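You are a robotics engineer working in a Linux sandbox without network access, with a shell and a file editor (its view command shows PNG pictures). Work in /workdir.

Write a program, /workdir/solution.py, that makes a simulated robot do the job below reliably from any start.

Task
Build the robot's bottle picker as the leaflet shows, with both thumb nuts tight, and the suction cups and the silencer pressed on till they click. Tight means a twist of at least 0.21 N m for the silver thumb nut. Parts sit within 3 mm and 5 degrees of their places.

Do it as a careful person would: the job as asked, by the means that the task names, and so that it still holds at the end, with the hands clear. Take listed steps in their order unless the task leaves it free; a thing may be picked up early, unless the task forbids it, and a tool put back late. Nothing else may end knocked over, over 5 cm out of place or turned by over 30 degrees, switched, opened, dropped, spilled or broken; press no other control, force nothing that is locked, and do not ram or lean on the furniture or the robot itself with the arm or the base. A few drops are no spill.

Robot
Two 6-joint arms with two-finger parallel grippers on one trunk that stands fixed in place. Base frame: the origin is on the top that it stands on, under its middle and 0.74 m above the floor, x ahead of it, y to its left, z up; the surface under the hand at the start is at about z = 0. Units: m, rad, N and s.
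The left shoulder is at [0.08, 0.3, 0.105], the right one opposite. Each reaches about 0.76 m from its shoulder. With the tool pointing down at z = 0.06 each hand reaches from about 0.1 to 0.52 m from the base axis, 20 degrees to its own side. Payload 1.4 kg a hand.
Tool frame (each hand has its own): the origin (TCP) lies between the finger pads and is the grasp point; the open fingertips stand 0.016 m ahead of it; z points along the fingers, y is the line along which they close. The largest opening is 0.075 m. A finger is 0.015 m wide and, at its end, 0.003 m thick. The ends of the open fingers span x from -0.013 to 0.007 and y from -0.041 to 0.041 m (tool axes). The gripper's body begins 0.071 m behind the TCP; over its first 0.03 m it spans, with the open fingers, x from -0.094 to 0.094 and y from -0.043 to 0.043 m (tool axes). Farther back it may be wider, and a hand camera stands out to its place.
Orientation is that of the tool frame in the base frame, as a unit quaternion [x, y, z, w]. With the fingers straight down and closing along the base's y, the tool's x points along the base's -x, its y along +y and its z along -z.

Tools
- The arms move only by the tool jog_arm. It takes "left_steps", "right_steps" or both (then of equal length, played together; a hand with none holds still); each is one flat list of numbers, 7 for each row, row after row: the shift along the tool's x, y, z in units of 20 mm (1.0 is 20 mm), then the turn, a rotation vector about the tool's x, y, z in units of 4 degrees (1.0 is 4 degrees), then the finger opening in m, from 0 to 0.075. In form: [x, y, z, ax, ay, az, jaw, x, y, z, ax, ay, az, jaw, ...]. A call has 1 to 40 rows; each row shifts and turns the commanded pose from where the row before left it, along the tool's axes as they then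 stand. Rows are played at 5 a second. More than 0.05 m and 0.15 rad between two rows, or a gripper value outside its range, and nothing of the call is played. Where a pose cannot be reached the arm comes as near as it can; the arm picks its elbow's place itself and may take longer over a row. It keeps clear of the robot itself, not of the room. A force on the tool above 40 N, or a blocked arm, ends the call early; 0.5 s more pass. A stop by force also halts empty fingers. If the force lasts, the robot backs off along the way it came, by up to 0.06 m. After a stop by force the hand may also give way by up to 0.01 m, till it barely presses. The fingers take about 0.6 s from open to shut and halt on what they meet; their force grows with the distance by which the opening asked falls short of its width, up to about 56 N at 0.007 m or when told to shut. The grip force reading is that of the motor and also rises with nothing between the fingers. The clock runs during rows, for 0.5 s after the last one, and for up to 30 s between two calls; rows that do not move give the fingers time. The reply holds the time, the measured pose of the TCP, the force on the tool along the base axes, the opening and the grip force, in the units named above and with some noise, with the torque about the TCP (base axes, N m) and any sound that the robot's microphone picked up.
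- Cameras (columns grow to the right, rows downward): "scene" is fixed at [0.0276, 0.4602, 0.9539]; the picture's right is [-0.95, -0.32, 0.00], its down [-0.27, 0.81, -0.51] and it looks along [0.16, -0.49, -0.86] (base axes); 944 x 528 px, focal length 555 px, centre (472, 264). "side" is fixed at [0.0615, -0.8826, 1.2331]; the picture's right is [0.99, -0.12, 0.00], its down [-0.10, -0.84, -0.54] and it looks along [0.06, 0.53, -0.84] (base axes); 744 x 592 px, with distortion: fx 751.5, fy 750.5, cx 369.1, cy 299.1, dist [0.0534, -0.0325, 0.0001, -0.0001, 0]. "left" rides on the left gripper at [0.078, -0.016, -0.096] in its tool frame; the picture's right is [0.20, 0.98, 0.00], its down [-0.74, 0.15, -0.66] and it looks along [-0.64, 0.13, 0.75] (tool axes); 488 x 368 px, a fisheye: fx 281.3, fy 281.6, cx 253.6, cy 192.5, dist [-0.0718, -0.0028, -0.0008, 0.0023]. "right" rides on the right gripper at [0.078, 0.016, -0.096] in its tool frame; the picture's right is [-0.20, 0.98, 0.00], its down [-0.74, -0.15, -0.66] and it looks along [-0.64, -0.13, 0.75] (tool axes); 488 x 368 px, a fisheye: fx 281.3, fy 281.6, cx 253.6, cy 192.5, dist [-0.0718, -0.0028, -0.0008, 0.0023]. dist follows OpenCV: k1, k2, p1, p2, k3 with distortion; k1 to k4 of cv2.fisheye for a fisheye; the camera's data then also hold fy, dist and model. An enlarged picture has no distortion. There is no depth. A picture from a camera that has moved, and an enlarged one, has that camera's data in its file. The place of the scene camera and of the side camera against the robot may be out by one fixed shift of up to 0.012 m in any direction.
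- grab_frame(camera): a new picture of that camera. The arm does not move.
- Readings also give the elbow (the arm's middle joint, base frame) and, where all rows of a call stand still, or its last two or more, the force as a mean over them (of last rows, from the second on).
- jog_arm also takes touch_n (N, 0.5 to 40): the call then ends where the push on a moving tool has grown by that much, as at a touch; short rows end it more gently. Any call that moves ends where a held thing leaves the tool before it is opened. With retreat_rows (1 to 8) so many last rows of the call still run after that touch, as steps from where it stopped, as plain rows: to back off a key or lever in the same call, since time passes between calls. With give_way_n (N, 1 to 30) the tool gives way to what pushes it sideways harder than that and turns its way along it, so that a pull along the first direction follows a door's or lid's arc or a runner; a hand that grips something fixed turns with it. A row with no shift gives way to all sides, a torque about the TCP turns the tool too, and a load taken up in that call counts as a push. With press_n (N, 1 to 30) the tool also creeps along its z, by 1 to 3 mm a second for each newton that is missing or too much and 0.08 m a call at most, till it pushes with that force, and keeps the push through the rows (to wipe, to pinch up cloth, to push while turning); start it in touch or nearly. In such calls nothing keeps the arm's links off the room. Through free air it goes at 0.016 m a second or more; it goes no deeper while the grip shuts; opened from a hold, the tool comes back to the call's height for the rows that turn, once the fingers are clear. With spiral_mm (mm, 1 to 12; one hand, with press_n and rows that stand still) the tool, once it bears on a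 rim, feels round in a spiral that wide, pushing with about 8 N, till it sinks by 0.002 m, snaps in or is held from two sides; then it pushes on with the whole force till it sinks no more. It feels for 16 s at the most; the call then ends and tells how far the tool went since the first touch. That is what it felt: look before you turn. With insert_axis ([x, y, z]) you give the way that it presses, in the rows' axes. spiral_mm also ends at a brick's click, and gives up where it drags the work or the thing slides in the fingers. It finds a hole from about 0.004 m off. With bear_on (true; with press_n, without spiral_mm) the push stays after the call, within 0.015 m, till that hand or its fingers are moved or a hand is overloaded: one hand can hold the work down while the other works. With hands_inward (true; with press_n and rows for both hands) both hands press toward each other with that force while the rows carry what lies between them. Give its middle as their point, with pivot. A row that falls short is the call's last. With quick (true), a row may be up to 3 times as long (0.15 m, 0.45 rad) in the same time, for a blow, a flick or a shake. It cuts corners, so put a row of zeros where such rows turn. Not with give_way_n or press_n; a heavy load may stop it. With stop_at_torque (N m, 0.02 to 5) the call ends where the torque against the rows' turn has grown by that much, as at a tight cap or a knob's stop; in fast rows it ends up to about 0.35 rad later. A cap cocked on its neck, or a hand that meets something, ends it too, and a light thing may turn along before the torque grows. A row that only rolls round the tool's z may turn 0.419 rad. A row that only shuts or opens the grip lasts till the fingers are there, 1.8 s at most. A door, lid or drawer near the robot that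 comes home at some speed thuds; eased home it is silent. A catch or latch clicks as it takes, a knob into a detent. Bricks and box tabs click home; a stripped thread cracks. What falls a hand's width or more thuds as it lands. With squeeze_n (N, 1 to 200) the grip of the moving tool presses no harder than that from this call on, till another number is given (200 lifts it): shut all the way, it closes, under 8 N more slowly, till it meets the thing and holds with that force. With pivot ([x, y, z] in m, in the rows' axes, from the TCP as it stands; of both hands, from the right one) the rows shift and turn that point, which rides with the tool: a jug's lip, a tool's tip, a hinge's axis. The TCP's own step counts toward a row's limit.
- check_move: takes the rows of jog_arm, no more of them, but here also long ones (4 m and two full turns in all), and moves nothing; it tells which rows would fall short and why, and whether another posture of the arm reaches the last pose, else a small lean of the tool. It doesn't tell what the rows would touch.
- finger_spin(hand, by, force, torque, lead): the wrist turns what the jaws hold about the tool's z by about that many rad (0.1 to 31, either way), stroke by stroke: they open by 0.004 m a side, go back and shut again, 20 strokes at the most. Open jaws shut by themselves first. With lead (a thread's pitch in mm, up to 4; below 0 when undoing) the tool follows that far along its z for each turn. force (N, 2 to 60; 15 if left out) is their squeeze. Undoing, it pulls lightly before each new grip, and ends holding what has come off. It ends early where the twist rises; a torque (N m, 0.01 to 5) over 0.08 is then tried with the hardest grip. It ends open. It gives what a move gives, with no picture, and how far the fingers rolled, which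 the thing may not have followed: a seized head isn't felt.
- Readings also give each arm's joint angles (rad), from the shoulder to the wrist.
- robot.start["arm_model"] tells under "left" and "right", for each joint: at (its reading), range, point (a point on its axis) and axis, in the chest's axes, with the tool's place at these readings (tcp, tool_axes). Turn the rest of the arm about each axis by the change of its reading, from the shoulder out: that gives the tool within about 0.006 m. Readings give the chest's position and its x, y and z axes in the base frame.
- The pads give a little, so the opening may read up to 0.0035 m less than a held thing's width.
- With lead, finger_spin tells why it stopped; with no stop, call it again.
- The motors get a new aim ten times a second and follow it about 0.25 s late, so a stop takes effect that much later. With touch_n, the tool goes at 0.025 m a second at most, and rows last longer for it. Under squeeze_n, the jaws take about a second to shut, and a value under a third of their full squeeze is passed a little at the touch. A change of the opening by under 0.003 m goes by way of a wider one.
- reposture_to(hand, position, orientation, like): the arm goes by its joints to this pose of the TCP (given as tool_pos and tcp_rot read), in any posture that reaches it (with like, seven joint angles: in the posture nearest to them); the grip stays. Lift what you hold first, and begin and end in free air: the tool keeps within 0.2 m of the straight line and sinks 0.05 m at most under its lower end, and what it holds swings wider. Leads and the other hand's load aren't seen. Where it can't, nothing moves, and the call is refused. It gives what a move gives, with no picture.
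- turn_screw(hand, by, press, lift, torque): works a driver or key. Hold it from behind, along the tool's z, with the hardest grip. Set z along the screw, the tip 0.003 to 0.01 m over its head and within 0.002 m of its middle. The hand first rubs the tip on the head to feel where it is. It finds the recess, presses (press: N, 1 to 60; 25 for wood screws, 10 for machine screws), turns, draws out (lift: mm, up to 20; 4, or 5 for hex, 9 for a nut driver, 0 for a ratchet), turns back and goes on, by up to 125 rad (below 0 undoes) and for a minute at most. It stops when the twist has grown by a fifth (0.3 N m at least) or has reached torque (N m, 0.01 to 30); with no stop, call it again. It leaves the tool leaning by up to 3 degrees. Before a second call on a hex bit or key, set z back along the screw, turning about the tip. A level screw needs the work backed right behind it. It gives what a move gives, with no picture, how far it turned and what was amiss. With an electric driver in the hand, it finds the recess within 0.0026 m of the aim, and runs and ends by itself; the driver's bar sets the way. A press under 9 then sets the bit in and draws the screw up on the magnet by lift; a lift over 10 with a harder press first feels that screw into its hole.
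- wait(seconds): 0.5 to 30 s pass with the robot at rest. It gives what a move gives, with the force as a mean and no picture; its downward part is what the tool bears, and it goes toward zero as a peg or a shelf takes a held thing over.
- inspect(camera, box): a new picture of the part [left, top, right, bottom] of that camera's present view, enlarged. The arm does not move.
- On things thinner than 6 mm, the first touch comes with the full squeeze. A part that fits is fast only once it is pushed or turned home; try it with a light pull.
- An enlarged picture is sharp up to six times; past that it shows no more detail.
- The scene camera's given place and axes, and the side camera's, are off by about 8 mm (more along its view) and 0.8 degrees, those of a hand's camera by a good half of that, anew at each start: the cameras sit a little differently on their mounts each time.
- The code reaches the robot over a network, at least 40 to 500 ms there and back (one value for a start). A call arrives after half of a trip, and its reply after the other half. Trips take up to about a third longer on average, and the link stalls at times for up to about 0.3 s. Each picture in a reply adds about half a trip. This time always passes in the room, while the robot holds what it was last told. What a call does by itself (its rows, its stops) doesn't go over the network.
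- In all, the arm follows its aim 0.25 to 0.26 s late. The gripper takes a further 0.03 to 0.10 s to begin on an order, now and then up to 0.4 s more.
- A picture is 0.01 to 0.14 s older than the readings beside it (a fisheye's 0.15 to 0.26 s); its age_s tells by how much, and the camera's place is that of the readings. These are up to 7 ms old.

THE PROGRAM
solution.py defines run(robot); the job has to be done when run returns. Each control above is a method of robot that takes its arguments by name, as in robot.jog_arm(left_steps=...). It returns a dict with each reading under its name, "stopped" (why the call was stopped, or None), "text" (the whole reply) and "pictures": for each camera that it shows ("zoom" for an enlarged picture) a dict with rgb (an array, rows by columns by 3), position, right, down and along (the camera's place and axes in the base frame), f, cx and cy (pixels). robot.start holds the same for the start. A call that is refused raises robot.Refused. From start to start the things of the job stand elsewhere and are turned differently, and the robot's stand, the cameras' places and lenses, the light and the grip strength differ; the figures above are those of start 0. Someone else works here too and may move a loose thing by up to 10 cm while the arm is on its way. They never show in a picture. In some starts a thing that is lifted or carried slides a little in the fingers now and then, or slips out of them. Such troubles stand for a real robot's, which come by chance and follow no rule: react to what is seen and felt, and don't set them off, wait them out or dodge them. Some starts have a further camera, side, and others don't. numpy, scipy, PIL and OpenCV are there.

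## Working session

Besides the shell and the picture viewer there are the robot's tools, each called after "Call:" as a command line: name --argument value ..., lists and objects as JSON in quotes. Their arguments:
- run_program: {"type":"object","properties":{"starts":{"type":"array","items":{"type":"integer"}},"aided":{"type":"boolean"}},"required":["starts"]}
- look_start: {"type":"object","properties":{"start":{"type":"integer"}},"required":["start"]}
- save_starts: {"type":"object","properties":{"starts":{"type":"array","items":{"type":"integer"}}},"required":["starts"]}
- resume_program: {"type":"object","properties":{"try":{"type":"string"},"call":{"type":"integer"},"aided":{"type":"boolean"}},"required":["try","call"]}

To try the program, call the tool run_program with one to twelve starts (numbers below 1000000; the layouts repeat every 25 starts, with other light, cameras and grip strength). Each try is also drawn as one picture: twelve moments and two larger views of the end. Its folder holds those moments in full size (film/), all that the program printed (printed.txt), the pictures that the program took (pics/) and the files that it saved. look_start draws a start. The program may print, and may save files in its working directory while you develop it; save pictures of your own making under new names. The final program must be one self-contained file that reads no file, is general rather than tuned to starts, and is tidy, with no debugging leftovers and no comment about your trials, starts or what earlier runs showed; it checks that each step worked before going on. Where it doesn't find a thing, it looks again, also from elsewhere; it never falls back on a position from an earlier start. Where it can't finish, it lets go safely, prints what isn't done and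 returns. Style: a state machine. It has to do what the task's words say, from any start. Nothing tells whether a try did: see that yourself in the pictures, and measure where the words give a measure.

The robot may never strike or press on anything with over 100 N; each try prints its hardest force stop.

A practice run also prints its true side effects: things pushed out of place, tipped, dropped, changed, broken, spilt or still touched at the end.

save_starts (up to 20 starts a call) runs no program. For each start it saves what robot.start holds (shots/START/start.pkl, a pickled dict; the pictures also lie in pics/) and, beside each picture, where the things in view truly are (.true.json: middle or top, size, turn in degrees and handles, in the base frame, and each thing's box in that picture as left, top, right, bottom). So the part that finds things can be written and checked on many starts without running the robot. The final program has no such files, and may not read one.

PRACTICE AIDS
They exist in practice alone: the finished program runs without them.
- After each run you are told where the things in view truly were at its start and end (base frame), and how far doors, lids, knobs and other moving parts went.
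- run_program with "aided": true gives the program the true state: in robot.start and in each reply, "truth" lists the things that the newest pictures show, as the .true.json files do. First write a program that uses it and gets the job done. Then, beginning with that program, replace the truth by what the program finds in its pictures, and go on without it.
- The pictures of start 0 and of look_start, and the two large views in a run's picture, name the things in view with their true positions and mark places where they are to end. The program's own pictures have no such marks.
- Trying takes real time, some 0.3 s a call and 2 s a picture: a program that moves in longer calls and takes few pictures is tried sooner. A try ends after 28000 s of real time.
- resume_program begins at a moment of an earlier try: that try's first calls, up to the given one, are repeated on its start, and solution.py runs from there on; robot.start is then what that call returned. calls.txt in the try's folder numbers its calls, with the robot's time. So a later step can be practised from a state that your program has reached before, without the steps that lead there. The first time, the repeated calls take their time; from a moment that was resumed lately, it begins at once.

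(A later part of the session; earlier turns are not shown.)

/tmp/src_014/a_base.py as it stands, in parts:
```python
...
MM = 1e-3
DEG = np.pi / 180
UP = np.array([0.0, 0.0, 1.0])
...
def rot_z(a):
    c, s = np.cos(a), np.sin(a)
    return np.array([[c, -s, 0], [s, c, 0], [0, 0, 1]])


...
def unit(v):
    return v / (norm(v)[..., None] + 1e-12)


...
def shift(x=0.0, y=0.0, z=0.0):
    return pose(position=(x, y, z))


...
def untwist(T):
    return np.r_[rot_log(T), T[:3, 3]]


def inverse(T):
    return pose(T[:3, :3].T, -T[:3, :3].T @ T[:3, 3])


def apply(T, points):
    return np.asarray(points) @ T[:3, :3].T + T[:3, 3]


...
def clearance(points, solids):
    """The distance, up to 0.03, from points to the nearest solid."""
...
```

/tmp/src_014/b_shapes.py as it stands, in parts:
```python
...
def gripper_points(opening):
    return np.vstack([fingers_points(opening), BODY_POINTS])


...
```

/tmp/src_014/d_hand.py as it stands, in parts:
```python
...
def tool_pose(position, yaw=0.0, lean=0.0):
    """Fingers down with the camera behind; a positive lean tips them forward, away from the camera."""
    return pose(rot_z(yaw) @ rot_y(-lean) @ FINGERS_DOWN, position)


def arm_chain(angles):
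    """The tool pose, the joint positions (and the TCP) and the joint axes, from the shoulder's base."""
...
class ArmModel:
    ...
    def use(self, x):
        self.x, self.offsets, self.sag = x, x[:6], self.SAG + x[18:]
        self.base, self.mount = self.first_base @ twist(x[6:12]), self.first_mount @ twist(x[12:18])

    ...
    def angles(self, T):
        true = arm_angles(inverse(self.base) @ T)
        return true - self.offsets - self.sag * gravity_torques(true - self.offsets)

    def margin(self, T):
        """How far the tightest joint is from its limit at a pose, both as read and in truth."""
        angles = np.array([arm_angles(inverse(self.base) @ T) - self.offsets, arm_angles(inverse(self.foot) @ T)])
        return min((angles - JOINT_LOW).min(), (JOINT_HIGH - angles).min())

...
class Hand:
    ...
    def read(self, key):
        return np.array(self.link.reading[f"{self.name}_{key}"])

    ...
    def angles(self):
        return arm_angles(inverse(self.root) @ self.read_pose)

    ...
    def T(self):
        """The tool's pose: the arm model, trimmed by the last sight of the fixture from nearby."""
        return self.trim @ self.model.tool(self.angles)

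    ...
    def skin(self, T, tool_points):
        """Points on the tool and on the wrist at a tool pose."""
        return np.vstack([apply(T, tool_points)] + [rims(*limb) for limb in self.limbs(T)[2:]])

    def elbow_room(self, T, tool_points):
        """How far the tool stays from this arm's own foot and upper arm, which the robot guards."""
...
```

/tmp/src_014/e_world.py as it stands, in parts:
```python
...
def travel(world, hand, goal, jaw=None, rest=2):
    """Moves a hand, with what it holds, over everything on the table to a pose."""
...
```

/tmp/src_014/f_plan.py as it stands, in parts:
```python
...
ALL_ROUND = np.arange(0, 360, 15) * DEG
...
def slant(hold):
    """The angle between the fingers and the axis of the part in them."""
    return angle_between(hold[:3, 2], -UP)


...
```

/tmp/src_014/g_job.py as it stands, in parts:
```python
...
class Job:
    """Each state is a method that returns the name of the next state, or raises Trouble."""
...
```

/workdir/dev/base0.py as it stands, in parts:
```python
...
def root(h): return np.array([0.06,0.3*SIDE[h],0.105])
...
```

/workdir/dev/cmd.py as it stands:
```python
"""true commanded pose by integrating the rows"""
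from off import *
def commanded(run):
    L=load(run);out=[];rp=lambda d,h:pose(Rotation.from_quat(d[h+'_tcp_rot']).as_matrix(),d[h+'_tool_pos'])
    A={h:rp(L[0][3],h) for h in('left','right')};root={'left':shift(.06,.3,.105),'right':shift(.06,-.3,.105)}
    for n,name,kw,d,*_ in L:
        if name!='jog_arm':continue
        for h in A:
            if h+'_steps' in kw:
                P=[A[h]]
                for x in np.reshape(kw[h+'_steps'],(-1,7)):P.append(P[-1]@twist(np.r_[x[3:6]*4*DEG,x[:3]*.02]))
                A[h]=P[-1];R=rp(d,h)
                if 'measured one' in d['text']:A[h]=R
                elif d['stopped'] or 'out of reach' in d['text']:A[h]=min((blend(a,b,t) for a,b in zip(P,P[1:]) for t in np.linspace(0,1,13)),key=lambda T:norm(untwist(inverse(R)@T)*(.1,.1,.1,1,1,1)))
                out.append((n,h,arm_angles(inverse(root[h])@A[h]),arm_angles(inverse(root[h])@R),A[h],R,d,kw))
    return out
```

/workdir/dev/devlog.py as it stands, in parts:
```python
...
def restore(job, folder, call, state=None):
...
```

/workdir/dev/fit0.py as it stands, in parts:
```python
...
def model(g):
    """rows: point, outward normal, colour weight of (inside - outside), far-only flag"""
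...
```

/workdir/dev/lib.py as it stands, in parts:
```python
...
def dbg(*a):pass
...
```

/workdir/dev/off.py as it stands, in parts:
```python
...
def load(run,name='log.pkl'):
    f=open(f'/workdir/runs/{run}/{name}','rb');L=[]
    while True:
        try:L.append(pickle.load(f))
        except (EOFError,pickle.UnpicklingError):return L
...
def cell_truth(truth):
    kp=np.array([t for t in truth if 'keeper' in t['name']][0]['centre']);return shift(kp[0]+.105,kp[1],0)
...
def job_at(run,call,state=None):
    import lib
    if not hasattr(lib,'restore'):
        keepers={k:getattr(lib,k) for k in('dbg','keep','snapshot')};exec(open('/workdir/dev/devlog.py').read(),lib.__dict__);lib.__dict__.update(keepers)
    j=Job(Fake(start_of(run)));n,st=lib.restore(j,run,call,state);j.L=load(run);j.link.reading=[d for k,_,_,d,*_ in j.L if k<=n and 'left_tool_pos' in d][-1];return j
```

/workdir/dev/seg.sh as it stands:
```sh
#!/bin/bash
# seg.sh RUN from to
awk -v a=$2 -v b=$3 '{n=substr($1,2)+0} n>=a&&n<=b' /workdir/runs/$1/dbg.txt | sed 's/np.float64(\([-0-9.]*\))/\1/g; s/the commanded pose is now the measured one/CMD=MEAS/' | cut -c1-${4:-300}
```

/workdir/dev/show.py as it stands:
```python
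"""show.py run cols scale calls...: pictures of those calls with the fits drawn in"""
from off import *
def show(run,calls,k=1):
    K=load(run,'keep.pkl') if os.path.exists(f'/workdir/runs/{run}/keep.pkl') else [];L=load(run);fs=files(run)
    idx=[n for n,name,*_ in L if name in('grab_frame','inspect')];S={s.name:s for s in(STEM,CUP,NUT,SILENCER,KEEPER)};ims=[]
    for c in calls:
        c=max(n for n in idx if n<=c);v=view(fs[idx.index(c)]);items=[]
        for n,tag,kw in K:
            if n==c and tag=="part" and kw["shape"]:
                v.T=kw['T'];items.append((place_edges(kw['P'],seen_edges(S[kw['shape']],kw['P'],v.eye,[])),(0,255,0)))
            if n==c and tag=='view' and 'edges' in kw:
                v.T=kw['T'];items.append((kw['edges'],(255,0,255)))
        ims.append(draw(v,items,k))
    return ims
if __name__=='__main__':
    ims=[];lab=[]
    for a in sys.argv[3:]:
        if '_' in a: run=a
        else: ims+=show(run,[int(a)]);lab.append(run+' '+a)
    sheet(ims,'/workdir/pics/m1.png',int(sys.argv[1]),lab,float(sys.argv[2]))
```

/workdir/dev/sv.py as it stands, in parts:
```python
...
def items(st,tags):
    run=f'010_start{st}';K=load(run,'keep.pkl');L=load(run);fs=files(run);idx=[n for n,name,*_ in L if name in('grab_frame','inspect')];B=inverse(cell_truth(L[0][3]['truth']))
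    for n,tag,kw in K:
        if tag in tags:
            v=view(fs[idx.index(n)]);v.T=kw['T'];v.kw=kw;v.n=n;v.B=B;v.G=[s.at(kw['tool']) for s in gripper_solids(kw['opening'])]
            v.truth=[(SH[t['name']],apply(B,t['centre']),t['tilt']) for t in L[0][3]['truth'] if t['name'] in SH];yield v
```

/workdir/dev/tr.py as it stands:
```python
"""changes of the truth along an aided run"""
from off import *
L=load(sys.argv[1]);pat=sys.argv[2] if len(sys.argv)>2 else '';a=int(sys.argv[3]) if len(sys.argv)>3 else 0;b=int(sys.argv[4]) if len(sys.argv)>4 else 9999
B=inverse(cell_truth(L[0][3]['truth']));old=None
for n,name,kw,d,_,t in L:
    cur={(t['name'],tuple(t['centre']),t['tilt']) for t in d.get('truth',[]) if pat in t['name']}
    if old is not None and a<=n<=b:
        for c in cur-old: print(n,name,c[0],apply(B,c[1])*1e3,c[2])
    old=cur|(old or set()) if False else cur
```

```bash
cd /workdir/dev && python3 - <<'EOF'
from cmd import *
EOF
cat > /tmp/t2.py <<'EOF'
import sys;sys.path.insert(0,'/workdir/dev')
exec(open('/workdir/dev/cmd.py').read())
for run,a,b in(('014_start6',62,76),('014_start8',100,114),('014_start5',62,76)):
    prev={}
    for n,h,qc,qr,A,R,d,kw in commanded(run):
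        if a<=n<=b and h in prev: print(n,h[0],'rows',len(kw[h+'_steps'])//7,'dcmd',((qc-prev[h][0])*1e3).round().astype(int),'dread',((qr-prev[h][1])*1e3).round().astype(int),'read-cmd',((qr-qc)*1e3).round(1),((R-A)[:3,3]*1e3).round(1),'T' if 'touch_n' in kw else '', 'STOP' if d['stopped'] else '')
        prev[h]=qc,qr
EOF
python3 /tmp/t2.py
```

```text
63 l rows 9 dcmd [ 450  336 -125 -172    1 -191] dread [ 451  339 -137 -166   -4 -196] read-cmd [-1.7  1.2 -8.7  7.  -0.8  3.3] [ 0.8 -0.6  1.7]  
65 l rows 3 dcmd [ -1   3  20 -23   1   0] dread [ -2   6  19 -23   1   2] read-cmd [-3.1  4.3 -8.9  6.2 -0.4  5.2] [ 1.2 -1.   0.7]  
66 l rows 12 dcmd [   2   23  133 -158    1   -3] dread [   3   16  138 -157    1   -5] read-cmd [-2.  -2.7 -3.3  7.1 -0.4  3.7] [-0.1 -1.1  1.8] T 
67 l rows 3 dcmd [-1  6 -4 -1  0  2] dread [ 0  5  2 -5  1 -2] read-cmd [-1.  -4.2  3.4  3.3  0.1  0.4] [-1.2 -1.   0.8]  
68 l rows 3 dcmd [0 0 0 0 0 0] dread [-1  1  2 -5  2  3] read-cmd [-2.4 -3.7  5.  -1.3  1.7  3.6] [-0.5 -1.1  0.2]  
69 l rows 17 dcmd [-926 -314  191  124    0  140] dread [-927 -307  184  127   -2  137] read-cmd [-3.   3.3 -2.2  1.8 -0.6  0.9] [-0.4 -1.  -0.4]  
71 l rows 3 dcmd [  1  -2  29 -35  -2   0] dread [  0  -2  34 -38  -1   0] read-cmd [-3.7  3.6  2.1 -1.4  1.2  1.5] [-0.7 -0.8 -1.6]  
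72 l rows 3 dcmd [ 1  0 -4  3 -2 -1] dread [ 0  0 -4  0  1  0] read-cmd [-4.5  3.9  2.3 -4.4  3.8  2.1] [-0.1 -0.9 -1.7]  
73 l rows 3 dcmd [ 1  0  0  3 -3 -1] dread [-2  0 -1  1  0 -1] read-cmd [-6.9  4.1  1.5 -6.3  6.4  1.8] [ 0.4 -1.5 -1.6]  
74 l rows 3 dcmd [ 2  0  1  2 -3  0] dread [ 4 -4  2  1 -6  0] read-cmd [-4.7  0.4  2.3 -7.2  2.9  1.9] [ 0.5 -1.5 -0.7]  
75 l rows 7 dcmd [  0   3  17 -19   0   0] dread [  1  -4  21 -14  -1  -1] read-cmd [-3.5 -5.8  6.5 -1.4  1.9  0.8] [-1.6 -0.1  0.1] T STOP
76 l rows 6 dcmd [ 0  0  1 -1  0  0] dread [ 0 -4  5 -4  1  2] read-cmd [-3.3 -9.5 10.8 -4.1  2.4  2.4] [-2.   0.2  0.1] T STOP
101 l rows 17 dcmd [1317 -455  560  -94   11 -522] dread [1330 -463  548  -79    6 -534] read-cmd [ 10.4 -15.4   8.2  -0.7   2.6  -7.3] [-2.6 -1.4  0.4]  
103 l rows 3 dcmd [ -6   6  16 -22   1   5] dread [ -2   7  11 -16  -1  -1] read-cmd [ 14.8 -14.4   2.9   5.1   0.8 -13.6] [-3.2 -1.2  1.6]  
104 l rows 12 dcmd [  -6   45  136 -182    4    6] dread [  -7   51  129 -181    0    7] read-cmd [ 14.1  -8.5  -3.8   6.5  -2.8 -12.8] [-2.2  0.6  2.1] T 
105 l rows 3 dcmd [ 1 -7  7 -1  4 -1] dread [-7 -8 12 -4  4  4] read-cmd [  6.1 -10.1   0.7   4.3  -2.   -8.5] [-1.  -0.3  1.4]  
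106 l rows 3 dcmd [0 0 0 0 0 0] dread [ 3  0  0  0  0 -1] read-cmd [  9.  -10.2   0.8   4.4  -2.   -9.5] [-1.5 -0.3  1.4]  
107 l rows 23 dcmd [-1469   424  -647   221   -13   681] dread [-1477   430  -652   223    -5   690] read-cmd [ 0.7 -3.9 -4.2  6.8  6.1 -1.3] [-0.4  1.3  2.1]  
109 l rows 4 dcmd [ -2  -8  46 -45   0   2] dread [ -4 -10  60 -54   2   4] read-cmd [-1.3 -5.5  9.4 -3.1  8.2  0.8] [-1.7  1.1 -0.8]  
110 l rows 3 dcmd [  2   1 -13  10  -2  -2] dread [  0   2 -17   9   0   0] read-cmd [-3.7 -5.   6.3 -4.3 10.7  3.3] [-0.6  0.6 -0.3]  
111 l rows 3 dcmd [ 2  0  3  1 -3 -3] dread [ 7  1  1  0 -6 -3] read-cmd [ 1.5 -4.   4.2 -5.4  7.   2.3] [ 0.3  1.5 -0.2]  
112 l rows 3 dcmd [-5 -1  2  1  4  1] dread [-8 -3  4  5  4  4] read-cmd [-1.2 -5.6  6.3 -1.9  7.   5.1] [-1.1  0.7 -0. ]  
113 l rows 7 dcmd [  0   2  14 -16   0   0] dread [  0  -4  22 -17   0   0] read-cmd [ -0.9 -12.3  14.   -3.    7.    4.7] [-2.9  0.9  0.1] T STOP
114 l rows 6 dcmd [0 0 0 0 0 0] dread [0 0 0 0 0 0] read-cmd [ -1.2 -12.3  14.   -3.    7.    5.1] [-2.9  0.8  0.1] T STOP
63 r rows 27 dcmd [1790  -58  116   19   11 1354] dread [1785  -52  110   19   14 1359] read-cmd [-0.5  4.4 -4.5  0.4  3.5 -2.8] [ 0.3  0.9 -0.6]  
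66 r rows 20 dcmd [  -87  -537   905  -223    11 -2011] dread [  -83  -537   904  -216     5 -2003] read-cmd [ 3.4  4.8 -5.8  7.1 -1.8  5.3] [-0.4 -0.1  0.7]  
68 r rows 3 dcmd [  2   7  18 -27   1  -5] dread [  2  11  15 -25  -1  -8] read-cmd [ 3.2  8.8 -9.1  9.  -3.6  2.4] [ 0.1 -0.   0.7]  
69 r rows 12 dcmd [  -1   43  136 -185    4   -2] dread [  -3   32  142 -189    1   -3] read-cmd [ 1.3 -1.6 -2.7  5.1 -5.7  1.9] [ 0.2 -0.8  0.8] T 
70 r rows 3 dcmd [0 0 0 0 0 0] dread [-4  7 -2  0  3  4] read-cmd [-2.5  5.4 -5.   5.1 -2.2  5.9] [ 0.6 -0.8  0.2]  
71 r rows 16 dcmd [-953  378 -647  271   -6  689] dread [-946  376 -654  278  -10  676] read-cmd [  4.8   3.7 -11.8  11.4  -6.5  -7.1] [0.5 0.5 2. ]  
73 r rows 4 dcmd [  2   1  35 -39  -1  -2] dread [  2   4  30 -34   0  -2] read-cmd [  4.1   6.7 -16.6  15.8  -5.5  -6.3] [0.7 0.3 2.3]  
74 r rows 7 dcmd [  0  10  49 -58   0   0] dread [  0   8  59 -72  -1   0] read-cmd [ 3.8  5.6 -6.7  2.6 -7.  -6.2] [ 1.1 -0.1 -0.1] T STOP
75 r rows 3 dcmd [0 0 0 0 0 0] dread [0 0 0 0 0 0] read-cmd [ 3.8  5.3 -6.3  2.5 -7.  -6.1] [ 1.  -0.1 -0.1]  
76 r rows 6 dcmd [   0  -18 -160  178    0    0] dread [  -2  -14 -158  172    2    0] read-cmd [ 1.9  9.5 -4.2 -3.5 -5.  -6.1] [ 1.9 -0.5 -1.9]  
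```

```bash
cd /workdir/dev && cat > /tmp/t3.py <<'EOF'
import sys;sys.path.insert(0,'/workdir/dev')
from off import *
import collections
NM={'cup stem':'cup stem','suction cup':'suction cup','silver thumb nut':'thumb nut','exhaust silencer':'silencer','keeper plate':'keeper plate'}
R=collections.defaultdict(list)
for run in [os.path.basename(r) for a in sys.argv[1:] for r in sorted(glob.glob('/workdir/runs/'+a+'*'))]:
    L={x[0]:x for x in load(run)};S=[(n,s) for n,s,_ in load(run,'snap.pkl')];B=inverse(cell_truth(L[0][3]['truth']));K=[(n,kw) for n,t,kw in load(run,'keep.pkl') if kw.get('kind')=='hold']
    for k,(n,s) in enumerate(S):
        if s=='seat' and S[k-1][1]=='align':
            j=job_at(run,n,'seat');h=j.hand;sh=j.site.shape
            if slant(h.hold)>.2:continue
            n0,kw=[x for x in K if x[0]<=n][-1];out=[]
            rad=unit((h.T-h.model.foot)[:3,3]*(1,1,0));Rr=np.array([rad,np.cross(UP,rad)*h.side,UP])
            for nn,P in((n0,kw['P']),(n,h.T@h.hold)):
                m=apply(P,UP*sh.height/2);e=min(((apply(B,t['centre'])-m)*1e3 for t in L[nn][3].get('truth',[]) if NM.get(t['name'])==sh.name),key=norm)
                out+=[*(Rr@e),*(h.T[:3,:2].T@e*(1,h.side))]
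            R[sh.name].append(out)
print('radial, tang, z, toolx, tooly | same at seat')
for k,v in R.items():
    v=np.array(v);print(k,len(v),'mean',v.mean(0).round(1),'sd',v.std(0).round(1))
EOF
python3 /tmp/t3.py 014
```

```text
radial, tang, z, toolx, tooly | same at seat
cup stem 56 mean [-0.7  0.2  0.2  0.8 -0.  -0.6  0.3  0.   0.7  0.2] sd [0.6 0.5 0.5 0.4 0.5 0.5 0.7 0.5 0.5 0.7]
keeper plate 10 mean [-0.2 -0.   0.6 -0.2 -0.1 -0.3  0.2  0.  -0.  -0. ] sd [0.4 0.5 0.5 0.5 0.3 0.6 0.8 0.7 0.9 0.6]
thumb nut 19 mean [-0.2  0.4 -0.2  0.4  0.  -0.2  0.5 -0.3  0.2 -0.1] sd [0.5 0.8 0.6 0.8 0.5 0.4 0.9 0.6 1.  0.4]
silencer 7 mean [-0.6  0.3  1.   0.7  0.4 -0.4  0.1  1.1  0.9 -0.1] sd [0.8 0.5 1.  0.7 0.2 0.9 0.9 0.8 0.7 0.7]
suction cup 43 mean [-0.3  0.3  0.5  0.8 -0.1 -0.2  0.5  0.3  0.8  0. ] sd [0.5 0.7 0.5 0.4 0.4 0.5 1.  0.6 0.8 0.6]
```

```bash
cd /workdir && dev/seg.sh 014_start8 566 600 200 | grep -v "row's line"; cd dev; python3 tr.py 014_start8 cup 566 598; python3 show.py 3 0.6 014_start8 570 576 590
```

```text
[566] STATE check right 1189.8
[567] sight right 545 0.79 [-0.71 -2.8  -0.11 -0.33  0.04 -0.19]
[567] check suction cup at y = -125 mm 0.87 [ 6.97 -8.62  0.    0.66  0.66 -0.61]
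[567] STATE choose right 1189.8
[567] grasp left 5.15 [ 108.02 -195.57   14.3 ] [-0.62  0.59 -0.11 -0.73  0.32  0.97]
[567] STATE fetch right 1189.8
[570] identify [ 108.02 -195.57   14.3 ] ('suction cup', 0.93, array([ 107.22, -195.03,   14.38]), 62)
[572] feel [ 1.1  -2.1  -0.49] [ 0.7 -0.7  0.7]
[573] settle [ 0.22  0.81 -2.66] 1.57
[574] shut 38.8 [-0.2  0.1  0.1]
[574] STATE choose left 1213.7
[574] STATE align left 1213.7
[576] sight left 252 0.77 [ 5.6  -0.81  3.26  0.43  1.27  0.23]
[576] hold suction cup [0.6  0.62] 0.62 [ 33.54 -15.73  23.8   -2.58  -2.09  -2.75]
[577] settle [0.51 1.98 1.25] 2.41
[578] settle [1.32 1.06 1.35] 2.08
[579] settle [1.1  0.85 1.15] 1.6
[580] settle [1.22 0.44 0.34] 1.46
[580] STATE seat left 1225.6
[581] feel [ 1.38  0.65 14.11] [-2.   1.2 12.2]
[582] feel [ 1.45  0.44 15.11] [-1.5  2.1  5.4]
[583]    >> jog_arm {'press_n': 8, 'spiral_mm': 4} ['the left tool went since the first touch: [-0.0054, -0.0136, -0.0051]', 'stopped in row 10 (left hand): it sank and bears again, or is held from tw
[584] feel [-0.33 -0.09  9.72] [1.  0.  0.9]
[585] feel [-0.74 -0.23 10.18] [-1.8  0.6  1. ]
[585] TROUBLE the suction cup at y = -75 mm does not go down
[585] STATE recover left 1236.6
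[588] STATE choose left 1240.0
[588] STATE set_down left 1240.0
[590] sight left 0 0.0 [0. 0. 0. 0. 0. 0.]
[590] hold suction cup [0.74 0.71] 0.74 [-0.14 -3.2  -6.27  2.99 -0.72 -3.14]
[591] feel [-0.72 -0.64  8.16] [-0.9  0.3 -0.4]
[592] feel [-1.68 -0.63  8.1 ] [ 0.6  0.1 -0.3]
[592] TROUBLE something is in the way on the table
[592] STATE recover left 1251.4
[595] STATE choose left 1254.8
[595] STATE set_down left 1254.8
[597] sight left 0 0.0 [0. 0. 0. 0. 0. 0.]
[597] hold suction cup [0.73 0.69] 0.73 [-0.01 -2.29 -2.76 -0.08  0.05  0.03]
[598] feel [-0.76 -0.52  7.96] [ 0.  -0.8 -0.7]
[599] feel [-1.49 -0.08  7.59] [ 0.1  1.7 -0.5]
[599] TROUBLE something is in the way on the table
[599] STATE recover left 1261.4
574 jog_arm suction cup [ 107. -198.   18.] 62
575 jog_arm suction cup [  1. -71. 112.] 22
577 jog_arm suction cup [  2. -73. 107.] 20
578 jog_arm suction cup [  3. -73. 107.] 20
579 jog_arm suction cup [ 1. 25. 91.] 1
579 jog_arm suction cup [  3. -74. 107.] 20
581 jog_arm suction cup [  3. -74. 107.] 21
581 jog_arm suction cup [ 1. 25. 91.] 0
582 jog_arm suction cup [  3. -74. 108.] 20
583 jog_arm suction cup [ 0. 25. 91.] 0
583 jog_arm suction cup [ -2. -87. 102.] 21
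584 jog_arm suction cup [ -3. -88. 102.] 21
585 jog_arm suction cup [ -3. -88. 103.] 21
589 jog_arm suction cup [-299.  359.   31.] 19
591 jog_arm suction cup [-299.  359.   16.] 20
592 jog_arm suction cup [-300.  359.   16.] 20
596 jog_arm suction cup [-299.  358.   27.] 20
598 jog_arm suction cup [-299.  359.   16.] 20
```

View /workdir/pics/m1.png

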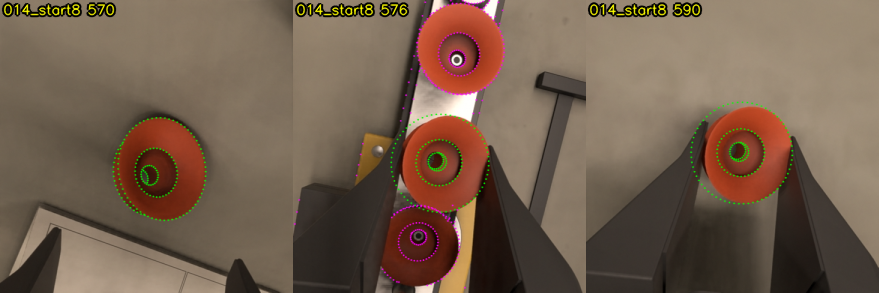

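```bash
cd /workdir && for s in 2 3 5 6 7 8 10; do grep -B2 "not where it was" runs/014_start$s/dbg.txt | grep identify | sed "s/^/s$s /" | cut -c1-170; done; cd dev; python3 show.py 4 0.6 014_start2 161 188 014_start3 332 014_start5 422 270 014_start6 193 395 014_start1 177
```

```text
s2 [153] identify [-19.55 579.95   9.98] ('silencer', 0.29, array([-30.67, 596.84,  26.94]), 1)
s2 [161] identify [-21.05 580.19  10.07] ('cup stem', 0.36, array([-20.52, 577.76,   9.17]), 97)
s2 [463] identify [  -4.96 -412.43   13.03] None
s3 [126] identify [-72.97 361.46  16.81] ('silencer', 0.38, array([-77.91, 363.18,  22.79]), 2)
s3 [134] identify [-72.54 359.53  16.25] ('silencer', 0.39, array([-86.57, 359.12,  28.87]), 1)
s3 [332] identify [-72.58 359.52  16.52] ('cup stem', 0.31, array([-78.08, 358.64,  26.  ]), 0)
s3 [670] identify [  56.2  -162.47   11.5 ] None
s5 [248] identify [160.73 316.07   9.42] None
s5 [422] identify [  60.14 -194.31   11.85] ('suction cup', 0.36, array([  65.66, -197.95,   15.84]), 66)
s6 [170] identify [136.89 204.     9.17] ('thumb nut', 0.42, array([129.05, 213.83,   7.09]), 33)
s7 [395] identify [110.94 -78.83  12.95] None
s8 [695] identify [-285.73  293.34   12.64] None
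s10 [276] identify [172.24 349.25  10.17] None
```

View /workdir/pics/m1.png

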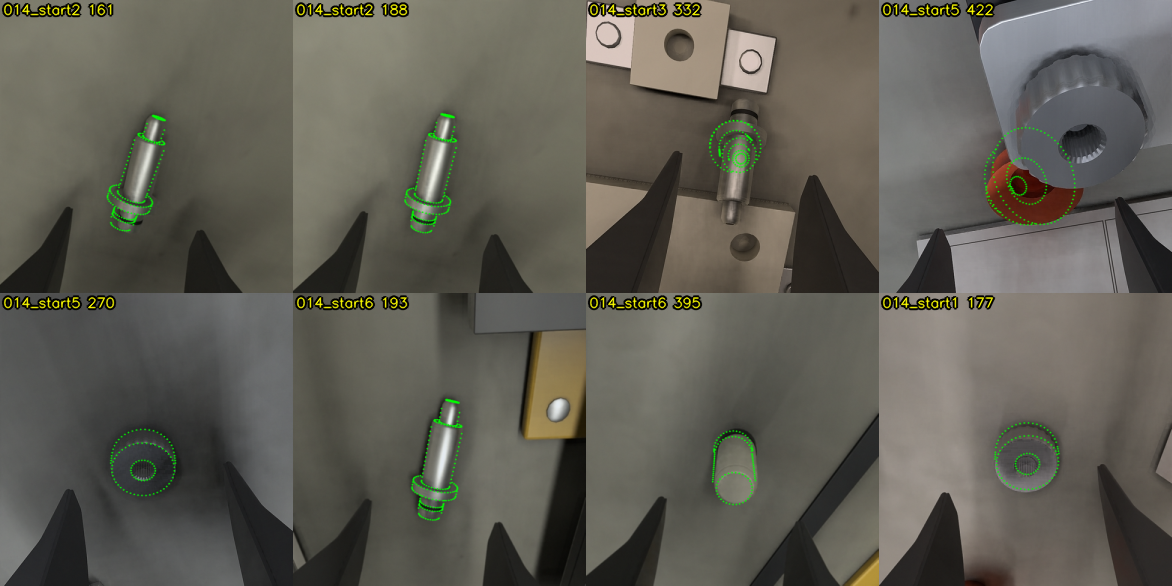

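```bash
cd /workdir && cat > dev/states.sh <<'EOF'
#!/bin/bash
grep -E "STATE|TROUBLE" /workdir/runs/$1/dbg.txt | grep -v choose | awk '{n=substr($1,2)+0; if($2=="TROUBLE")printf "!"; else printf " %d:%s",n,substr($3,1,5)} END{print ""}'
EOF
chmod +x dev/states.sh; for s in 2 3 6; do dev/states.sh 014_start$s; done; dev/seg.sh 014_start3 134 332 | grep -E "identify|parts" | cut -c1-150 | head -40; dev/seg.sh 014_start2 228 248 200; python3 dev/tr.py 014_start2 keeper 225 250
```

```text
 0:find_ 0:calib 34:searc 59:fetch 66:align 72:seat 75:check 76:fetch 81:align 87:seat 90:check 91:fetch 98:align 104:seat 107:check 108:fetch 114:align 119:seat 122:check 123:fetch 129:align 135:seat 138:check 139:fetch 146:lay_d 150:fetch! 153:recov 155:searc 159:fetch! 161:recov 163:searc 186:fetch 192:hand_ 208:align 214:seat 217:check 218:fetch 224:align! 225:recov 232:fetch 238:align 244:seat 247:check 248:fetch 254:align 258:seat 259:screw 323:check 324:fetch 329:align 333:seat 334:screw 424:check 425:fetch 431:align 437:seat 444:check 445:fetch 450:align 454:seat 460:check 461:fetch! 463:recov 465:searc 469:fetch 474:align 479:seat 485:check 486:fetch 492:align 498:seat 504:check 505:fetch 510:align 516:seat 523:check 524:fetch 530:align 536:seat 541:check 542:fetch 548:align 552:seat 558:check 559:finis
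 0:find_ 0:calib 34:searc 64:fetch 70:align 75:seat 78:check 79:fetch 85:align 91:seat 94:check 95:fetch 100:align 103:seat 106:check 107:fetch 114:align 120:seat 123:check 124:fetch! 126:recov 128:searc 132:fetch! 134:recov 136:searc 188:fetch 194:hand_ 209:align 214:seat 217:check 218:searc 285:searc 329:fetch! 332:recov 334:searc 386:searc 389:fetch 394:align 400:seat 403:check 404:fetch 411:align 415:seat 418:check 419:fetch 425:align 428:seat 429:screw 489:check 490:fetch 496:align 501:seat 502:screw 562:check 563:fetch 569:align 574:seat 580:check 581:fetch 586:align 589:seat 595:check 596:fetch 601:align 605:seat 613:check 614:fetch 619:align 624:seat 630:check 631:fetch 637:align 644:seat 650:check 651:fetch 657:align 660:seat 667:check 668:fetch! 670:recov 672:searc 676:fetch 681:align 687:seat 693:check 694:finis
 0:find_ 0:calib 34:searc 62:fetch 68:align 74:seat! 79:recov 82:align 85:seat 88:check 89:fetch 94:align! 95:recov 100:searc 103:fetch 109:align 116:seat 119:check 120:fetch 126:align 132:seat 135:check 136:fetch 143:align 147:seat 150:check 151:fetch 159:align 164:seat 167:check 168:fetch! 170:recov 172:searc 176:fetch 182:hand_! 183:recov 188:searc 191:fetch 196:hand_ 210:set_d 215:fetch 220:align 224:seat 227:check 228:fetch 234:align 240:seat 243:check 244:fetch 251:align 254:seat 255:screw 311:check 312:fetch! 315:recov 317:fetch! 320:recov 322:fetch 329:align 335:seat 336:screw 392:check 393:fetch 399:align 405:seat 411:check 412:fetch 418:align 421:seat 428:check 429:fetch 434:align 438:seat 444:check 445:fetch! 454:recov 456:fetch! 465:recov 467:fetch 474:align 480:seat 487:check 488:fetch 493:align! 494:recov 499:searc 502:fetch 507:align 513:seat 523:check 524:fetch 530:align 536:seat 542:check 543:fetch 549:set_d 554:fetch 561:align 567:seat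 573:check 574:finis
[134] identify [-72.54 359.53  16.25] ('silencer', 0.39, array([-86.57, 359.12,  28.87]), 1)
[171] identify [ 117.98 -471.38   14.  ] ('suction cup', 0.54, array([ 103.52, -494.15,   27.8 ]), 72)
[188] parts [(' nut', [-81, -238, 8]), (' cup', [100, -232, 12]), (' cup', [110, -312, 13]), (' cup', [57, -159, 12]), (' cup', [-281, -229, 12]), (' 
[190] identify [-119.83  275.95    9.48] ('cup stem', 0.63, array([-119.38,  275.56,    9.09]), 98)
[221] identify [-83.22 358.85  14.  ] ('silencer', 0.39, array([-47.51, 383.21,  23.55]), 1)
[222] identify [-118.34  327.78   28.7 ] ('thumb nut', 0.5, array([-114.09,  302.03,   12.19]), 46)
[225] identify [-82.92 355.57  14.  ] ('silencer', 0.36, array([-86.53, 349.99,   9.81]), 92)
[226] identify [-117.34  324.73   28.7 ] ('thumb nut', 0.41, array([-114.27,  295.42,   21.96]), 91)
[244] identify [-81.49 203.14  14.  ] ('silencer', 0.25, array([-85.68, 195.66,  27.79]), 1)
[245] identify [ -3.03 196.9   14.  ] None
[251] identify [-184.24 -323.47   14.  ] None
[260] identify [  35.13 -194.88   14.  ] None
[265] identify [  48.68 -109.2    14.  ] ('thumb nut', 0.57, array([  56.6 , -142.94,    7.62]), 1)
[266] identify [37.54 55.33 21.2 ] ('thumb nut', 0.55, array([42.14, 67.41, 11.83]), 0)
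[269] identify [ 118.45 -473.35   14.  ] None
[270] identify [ -74.99 -213.78   14.  ] ('silencer', 0.41, array([ -95.  , -218.25,   13.13]), 87)
[278] identify [  4.53 201.85  14.  ] None
[285] identify [ 23.12 200.53  14.  ] ('thumb nut', 0.48, array([ 21.22, 187.71,   8.75]), 38)
[285] parts [(' nut', [-81, -238, 8]), (' cup', [100, -232, 12]), (' cup', [110, -312, 13]), (' cup', [57, -159, 12]), (' cup', [-281, -229, 12]), (' 
[288] identify [-265.98  307.62   14.  ] ('thumb nut', 0.79, array([-276.23,  300.18,   10.07]), 0)
[289] identify [126.19 337.4   14.  ] ('silencer', 0.87, array([118.45, 342.84,  27.56]), 0)
[290] identify [-78.12 362.16  14.  ] ('cup stem', 0.62, array([-72.58, 359.52,  16.52]), 64)
[291] identify [-112.99  333.01   28.7 ] ('thumb nut', 0.41, array([-111.04,  341.58,   33.32]), 40)
[294] identify [-115.53  333.09   28.7 ] ('thumb nut', 0.57, array([-118.61,  360.29,   10.52]), 39)
[295] identify [ -9.14 208.84  14.  ] None
[300] identify [77.92 41.66 14.  ] ('silencer', 0.56, array([41.46, 62.6 , 30.07]), 91)
[309] identify [  54.84 -109.92   14.  ] ('suction cup', 0.88, array([  56.2 , -162.47,   11.5 ]), 0)
[317] identify [-189.54 -341.55   14.  ] ('suction cup', 0.9, array([-192.82, -351.19,   13.65]), 0)
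[318] identify [ -81.2 -234.7   14. ] ('thumb nut', 0.87, array([ -81.42, -238.9 ,    8.71]), 0)
[319] identify [ 101.02 -233.17   14.  ] ('suction cup', 0.92, array([ 100.99, -231.86,   11.57]), 0)
[322] identify [-284.97 -225.87   14.  ] ('suction cup', 0.91, array([-280.56, -229.12,   12.8 ]), 0)
[328] identify [ 108.16 -306.76   14.  ] ('suction cup', 0.93, array([ 109.41, -309.63,   11.31]), 0)
[329] identify [ 121.95 -492.38   14.  ] ('suction cup', 0.92, array([ 108.89, -499.75,   11.61]), 0)
[329] parts [(' nut', [-276, 300, 10]), ('ncer', [118, 342, 27]), ('stem', [-72, 359, 16]), (' cup', [56, -162, 11]), (' cup', [-192, -351, 13]), (' n
[332] identify [-72.58 359.52  16.52] ('cup stem', 0.31, array([-78.08, 358.64,  26.  ]), 0)
[232] STATE choose right 447.2
[232] grasp right 2.68 [-104.03    2.24   15.87] [ 0.89 -0.    0.65 -0.7   0.01  0.71]
[232] STATE fetch right 447.2
[234] sight right 403 0.81 [ 2.16 -3.31  5.69 -0.02 -0.2  -0.38]
[234] keeper 0.9 [-4.53  7.84 -3.27 -0.04  0.3   0.61]
[236] feel [ 1.49 -0.06  0.28] [0.1 0.1 0.9]
[237] settle [ 0.45  0.21 -1.12] 0.75
[238] shut 39.9 [ 0.5 -0.7  0.5]
[238] STATE choose right 462.7
[238] STATE align right 462.7
[240] sight right 59 0.94 [-2.15 -0.31  2.22 -0.43 -0.4   0.2 ]
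[240] hold keeper plate [0.93 0.9 ] 0.93 [-1.26 -3.71  3.3  -0.04  0.18  0.12]
[241] settle [ 1.11 -0.53  1.13] 1.68
[242] settle [-0.25 -0.04 -1.3 ] 0.97
[243] settle [ 0.43 -0.6  -1.19] 1.76
[244] settle [0.42 0.76 0.49] 1.08
[244] STATE seat right 475.1
[245]    >> jog_arm {'touch_n': 6} ["stopped in row 13 (right hand): the force on the tool changed by as much as was asked; the commanded pose now lies on the row's line, as far along as the tool got"
[245] feel [ 0.49 -0.09  0.13] [0.3 0.8 0.4]
[247] STATE check right 481.4
[248] sight right 462 0.78 [ 2.39  1.03 -1.34 -0.88  0.18 -0.  ]
[248] check keeper plate at y = 0 mm 0.83 [1.23 0.23 2.7  0.22 0.01 0.01]
[248] STATE choose right 481.4
[248] grasp right 1.31 [-159.32   51.43    8.7 ] [ 1.17  0.06  0.6  -0.72  0.01  0.42]
[248] STATE fetch right 481.4
225 jog_arm keeper plate [-104.    2.   16.] 0
238 jog_arm keeper plate [-104.    3.   16.] 0
239 jog_arm keeper plate [ -3.  -3. 100.] 1
241 jog_arm keeper plate [ 0. -1. 96.] 0
242 jog_arm keeper plate [-1.  0. 93.] 0
243 jog_arm keeper plate [ 0. -1. 93.] 0
244 jog_arm keeper plate [ 0. -1. 94.] 1
245 jog_arm keeper plate [ 0.  0. 53.] 1
246 jog_arm keeper plate [ 0.  0. 53.] 0
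```

```bash
cd /workdir && dev/seg.sh 014_start8 290 385 220 | grep -v -E "settle|sight"; grep -h "tighten" runs/014_*/dbg.txt | sed 's/np.float64(\([-0-9.]*\))/\1/g; s/0\././g; s/,//g'; dev/seg.sh 014_start11 436 443
```

```text
[290] shut 26.8 [0.5 1.7 0.7]
[290] STATE choose right 649.6
[290] STATE align right 649.6
[292] hold thumb nut [0.64 0.61] 0.64 [ 1.67  1.73  0.43  0.58  0.02 -0.18]
[296] STATE seat right 664.5
[297]    >> jog_arm {'touch_n': 4} ["stopped in row 4 (right hand): the force on the tool changed by as much as was asked; the commanded pose now lies on the row's line, as far along as the tool got"]
[297] feel [-0.91  0.95 -2.32] [ 0.2 -0.1 -0.5]
[297] STATE screw right 666.0
[298] stroke [-2.13  1.41 22.38] [-0.5 -3.3 -3.1] [ 0.06 -0.07  0.02]
[303] stroke [ 0.02  0.12 19.89] [2.4 2.8 1.7] [-0.36  0.22 -0.04]
[307] stroke [-0.07  0.21 19.98] [-2.1 -2.5  0.6] [ 0.06 -0.18  0.03]
[312] stroke [-0.81  1.25 21.05] [-1.3 -0.1  0.7] [0.   0.   0.04]
[316] stroke [-0.3   0.44 21.18] [-0.5 -0.8  0.1] [-0.13 -0.05  0.02]
[320] stroke [-0.56  1.14 19.96] [-1.3 -3.1  0. ] [ 0.05 -0.02  0.03]
[324] stroke [-0.59  0.67 20.16] [-2.6 -4.3  0.4] [ 0.48 -0.23  0.08]
[328] stroke [-0.97  1.05 19.55] [-2.2 -3.8  0.2] [ 0.34 -0.23  0.05]
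[332] stroke [-1.27  1.04 20.66] [-1.2 -1.7  0.5] [-0.12  0.03  0.02]
[336] stroke [-0.95  0.93 19.26] [-1.2 -1.8 -0.5] [0.   0.02 0.07]
[340] stroke [-1.05  1.03 19.75] [-2.4 -3.4 -1.1] [ 0.01 -0.04  0.05]
[344] stroke [-0.87  0.94 19.85] [ 0.8  1.  -0.1] [-0.03  0.05  0.02]
[348] stroke [-0.47  0.74 19.96] [-1.8 -3.5  0.2] [ 0.03 -0.04  0.02]
[352] stroke [-0.16  0.05 19.28] [-1.6 -3.3  0.4] [ 0.29 -0.24  0.05]
[356] stroke [-1.07  0.94 19.75] [-0.4 -0.5  0. ] [-0.01 -0.02  0.03]
[360] stroke [ 0.03  0.04 20.88] [-0.3 -2.8 -0.3] [-0.1   0.02  0.05]
[364] stroke [-0.37  0.33 20.57] [-1.3 -2.5  0.3] [-0.01  0.    0.01]
[368] stroke [-0.09  0.25 20.56] [2.6 3.  0.3] [-0.18  0.1  -0.03]
[372] stroke [-0.7   0.15 22.18] [-2.1 -2.4 -0.1] [ 0.01 -0.05  0.01]
[376] stroke [-1.48  1.16 20.45] [-0.5 -1.3 -1.3] [-0.1   0.08  0.04]
[381] STATE check right 765.9
[382] check thumb nut at y = -175 mm 0.74 [-1.37 -2.2  -0.   -0.26  0.72  6.07]
[384] check thumb nut at y = -175 mm 0.63 [ 6.31  0.59 -0.   -0.18  0.97  6.13]
[235] tighten .39 [.04 .17 .24 .26 .26 .34 .27 .25 .24 .29 .33]
[245] tighten .36 [.02 .14 .35 .43 .46]
[321] tighten .4 [-.01 .21 .15 .2 .33 .28 .3 .34 .33 .35 .34 .36 .35 .29 .3 .29 .29 .39 .36 .45]
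[269] tighten .4 [.04 .2 .21 .28 .3 .29 .37 .36 .37 .36 .39 .4 .35 .2 .24 .28 .31 .36 .5 .55]
[348] tighten .4 [.05 .09 .2 .22 .26 .28 .26 .27 .25 .28 .27 .24 .28 .28 .4 .4 .43]
[203] tighten .41 [.01 .0 -.03 .04 .02 .02 .01 .04 .04 .04 .0 .04 .05 .01 .02 .02 .01 .02 .0 .01 .04 .05 .0 .01]
[256] tighten .37 [.1 .15 .28 .28 .35 .33 .35 .36 .45]
[325] tighten .4 [.1 .21 .2 .26 .31 .36 .29 .35 .33 .27 .44 .44 .51]
[320] tighten .41 [.01 .13 .22 .26 .25 .33 .35 .34 .27 .19 .22 .23 .28 .29 .34 .37 .41 .38 .49]
[410] tighten .39 [.07 .17 .23 .17 .29 .27 .27 .36 .28 .34 .35 .35 .34 .24]
[421] tighten .36 [.01 .14 .31 .44 .38]
[486] tighten .39 [.09 .16 .21 .25 .24 .3 .31 .37 .34 .29 .32 .32 .32 .34 .39 .4 .48]
[559] tighten .41 [.04 .16 .21 .27 .27 .25 .3 .28 .31 .38 .3 .32 .36 .39 .41 .45]
[241] tighten .4 [.04 .18 .22 .3 .29 .37 .35 .37 .41 .4 .43]
[335] tighten .4 [.13 .21 .29 .3 .29 .27 .32 .29 .25 .23 .29 .29 .36 .35 .43 .42]
[308] tighten .39 [.02 .15 .23 .23 .28 .29 .27 .3 .4 .49]
[389] tighten .41 [.06 .13 .23 .25 .24 .29 .36 .33 .35 .35 .37 .45 .44]
[255] tighten .41 [.0 .12 .23 .22 .27 .27 .28 .25 .31 .35 .33 .35 .42 .45 .48]
[324] tighten .42 [.12 .18 .21 .15 .26 .28 .36 .37 .33 .34 .38 .49 .46]
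[279] tighten .4 [.09 .16 .25 .29 .29 .37 .34 .31 .4 .48 .49]
[446] tighten .4 [.09 .18 .25 .22 .28 .32 .33 .39 .4 .41 .49]
[250] tighten .4 [.05 .16 .22 .18 .26 .31 .36 .37 .41 .41 .36 .44]
[437] STATE check right 1033.4
[438] sight right 385 0.8 [-1.31  4.23  3.71 -0.62  0.02  1.2 ]
[438] check suction cup at y = 75 mm 0.89 [-3.46 -3.25  0.    0.37 -0.95 -1.94]
[438] STATE choose right 1033.4
[438] grasp right 2.1 [-206.81 -345.63   13.33] [-0.7  -0.48  1.02 -0.55  0.01  0.89]
[438] STATE fetch right 1033.4
[439]    >> jog_arm {} ['stops so far: 1', "stopped in row 29 (right hand): the arm was blocked (arm near the robot's body); CMD=MEAS"]
[439] TROUBLE the right hand did not get through: stopped in row 29 (right hand): the arm was blocked (arm near the robot's body); CMD=MEAS
[439] STATE recover right 1041.8
[440]    >> reposture_to {'hand': 'left', 'position': [0.0852, 0.558, 0.1539], 'orientation': [-0.653, 0.757, 0.026, -0.004], 'like': [-1.442, 0.096, 0.0, 1.606, 1.412, 1.614, -0.019]} ['stops so far: 1']
[441]    >> reposture_to {'hand': 'right', 'position': [0.1264, -0.3997, 0.0924], 'orientation': [-0.1, 0.995, -0.004, 0.006], 'like': [-0.696, -0.527, 0.0, 2.339, 1.318, 1.569, -0.897]} ['stops so far: 1']
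[441] STATE choose right 1044.0
[441] grasp right 2.79 [-206.81 -345.63   13.33] [-0.49 -0.25  0.96 -0.53 -0.17  0.66]
[441] STATE fetch right 1044.0
[442]    >> jog_arm {} ['stops so far: 1']
[443] identify [-206.81 -345.63   13.33] ('suction cup', 0.93, array([-205.49, -347.35,   13.86]), 0)
```

```bash
cd /workdir && cat > exp/guard2.py <<'EOF'
def run(robot):
    import pickle
    job=Job(robot);restore(job,'014_start9',34,'search');w=job.world;left,right=job.hands;out=[];rng=np.random.default_rng(2)
    job.use(right)
    def check(h,path,jaw):
        aims=[h.aim]+[h.root@arm_chain(h.model.angles(T))[0] for T in path]
        steps=[float(v) for a,c in zip(aims,aims[1:]) for x in [untwist(inverse(a)@c)] for v in(*x[3:]/.02,*x[:3]/4/DEG,jaw)]
        try: return robot.check_move(**{h.name+'_steps':steps})['text']
        except robot.Refused as e: return 'REFUSED '+str(e)
    h=right;f=h.model.foot[:3,3]*(1,1,0)
    travel(w,h,tool_pose(f+(.25,0,.14),0))
    p=np.array([-175.8,-270.9,11])*MM;rad=unit((p-f)*(1,1,0))
    for lean in (0,15,-15,25,-25,35,-35,-45,-55):
        for yaw in ALL_ROUND:
            T=tool_pose(p,yaw,lean*DEG)@shift(z=-.008)
            if h.model.margin(T)>.02 and h.elbow_room(T,gripper_points(.044))>-.012:
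                A=shift(*rad*.08)@T
                out.append(('nut',inverse(h.model.foot)@A,inverse(h.model.foot)@T,.044,check(h,[A,T],.044),(lean,round(yaw/DEG))))
    for k in range(330):
        for _ in range(1000):
            b=rng.uniform(-2,1.4);roll=rng.uniform(-2,2);lean=rng.choice([0,0,0,15,-15,-25,25,-35])*DEG;z=rng.uniform(.018,.13);jaw=rng.choice([.03,.044,.056,.07])
            if k<260:
                A=tool_pose(f+rot_z(b)@(.2,0,z),b+roll,lean);B=tool_pose(f+rot_z(b)@(.085,0,z),b+roll,lean)
            else:
                g=left.model.foot[:3,3]*(1,1,0);a=rng.uniform(-1.6,-.9);b=1.45
                A=tool_pose(g+rot_z(a)@(.23,0,z),b+roll,lean);B=tool_pose(g+rot_z(a)@(.11,0,z),b+roll,lean)
            if min(h.model.margin(A),h.model.margin(B))>.04 and clearance(h.skin(A,gripper_points(jaw)),w.fixed[-4:-2])>.02:break
        out.append(('own' if k<260 else 'other',inverse(h.model.foot)@A,inverse(h.model.foot)@B,jaw,check(h,[A,B],float(jaw)),inverse(h.model.foot)@left.model.foot))
    pickle.dump(out,open('guard.pkl','wb'))
EOF
python3 dev/build.py exp/guard2.py; sed -n 30,37p runs/014_start9/calls.txt | cut -c1-100
```

```text
30 69.2 s grab_frame
31 72.1 s jog_arm
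32 72.8 s grab_frame
33 75.7 s jog_arm
34 76.1 s grab_frame
35 81.9 s jog_arm
36 82.3 s grab_frame
37 83.2 s inspect
```

Call:
resume_program --try "014_start9" --call 34 --aided true

```text
start 9: the program ran to its end; ended at 268 s after 400 calls; force stops 0; side effects: none; picture: runs/015_start9/film.png
truly, at the start (base frame, m): cup stem middle [0.465, 0.354, 0.027], turned 22.0 degrees; cup stem middle [0.152, 0.096, 0.027], turned 13.0 degrees; cup stem middle [0.414, 0.036, 0.027], turned 172.0 degrees; cup stem middle [0.096, 0.152, 0.027], turned -154.0 degrees; cup stem middle [0.214, 0.337, 0.009], turned 84.0 degrees; cup stem middle [0.184, 0.015, 0.027], turned 86.0 degrees; keeper plate middle [0.23, -0.05, 0.016], turned -90.0 degrees; suction cup middle [0.358, -0.354, 0.014], turned -166.0 degrees; suction cup middle [0.323, -0.275, 0.014], turned 7.0 degrees; suction cup middle [0.177, -0.379, 0.014], turned 94.0 degrees; suction cup middle [0.381, -0.173, 0.014], turned 81.0 degrees; suction cup middle [0.346, -0.458, 0.014], turned -57.0 degrees; suction cup middle [0.422, -0.303, 0.014], turned 2.0 degrees; silver thumb nut middle [0.482, 0.288, 0.008], turned 87.0 degrees; silver thumb nut middle [0.158, -0.321, 0.008], turned 14.0 degrees; exhaust silencer middle [0.437, 0.157, 0.026], turned 0.0 degrees
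truly, at the end (base frame, m): cup stem middle [0.465, 0.354, 0.027], turned 22.0 degrees; cup stem middle [0.152, 0.096, 0.027], turned 13.0 degrees; cup stem middle [0.414, 0.036, 0.027], turned 172.0 degrees; cup stem middle [0.096, 0.152, 0.027], turned -154.0 degrees; cup stem middle [0.214, 0.337, 0.009], turned 84.0 degrees; cup stem middle [0.184, 0.015, 0.027], turned 86.0 degrees; keeper plate middle [0.23, -0.05, 0.016], turned -90.0 degrees; suction cup middle [0.358, -0.354, 0.014], turned -166.0 degrees; suction cup middle [0.323, -0.275, 0.014], turned 7.0 degrees; suction cup middle [0.177, -0.379, 0.014], turned 94.0 degrees; suction cup middle [0.381, -0.173, 0.014], turned 81.0 degrees; suction cup middle [0.346, -0.458, 0.014], turned -57.0 degrees; suction cup middle [0.422, -0.303, 0.014], turned 2.0 degrees; silver thumb nut middle [0.482, 0.288, 0.008], turned 87.0 degrees; silver thumb nut middle [0.158, -0.321, 0.008], turned 14.0 degrees; exhaust silencer middle [0.437, 0.157, 0.026], turned 0.0 degrees
```

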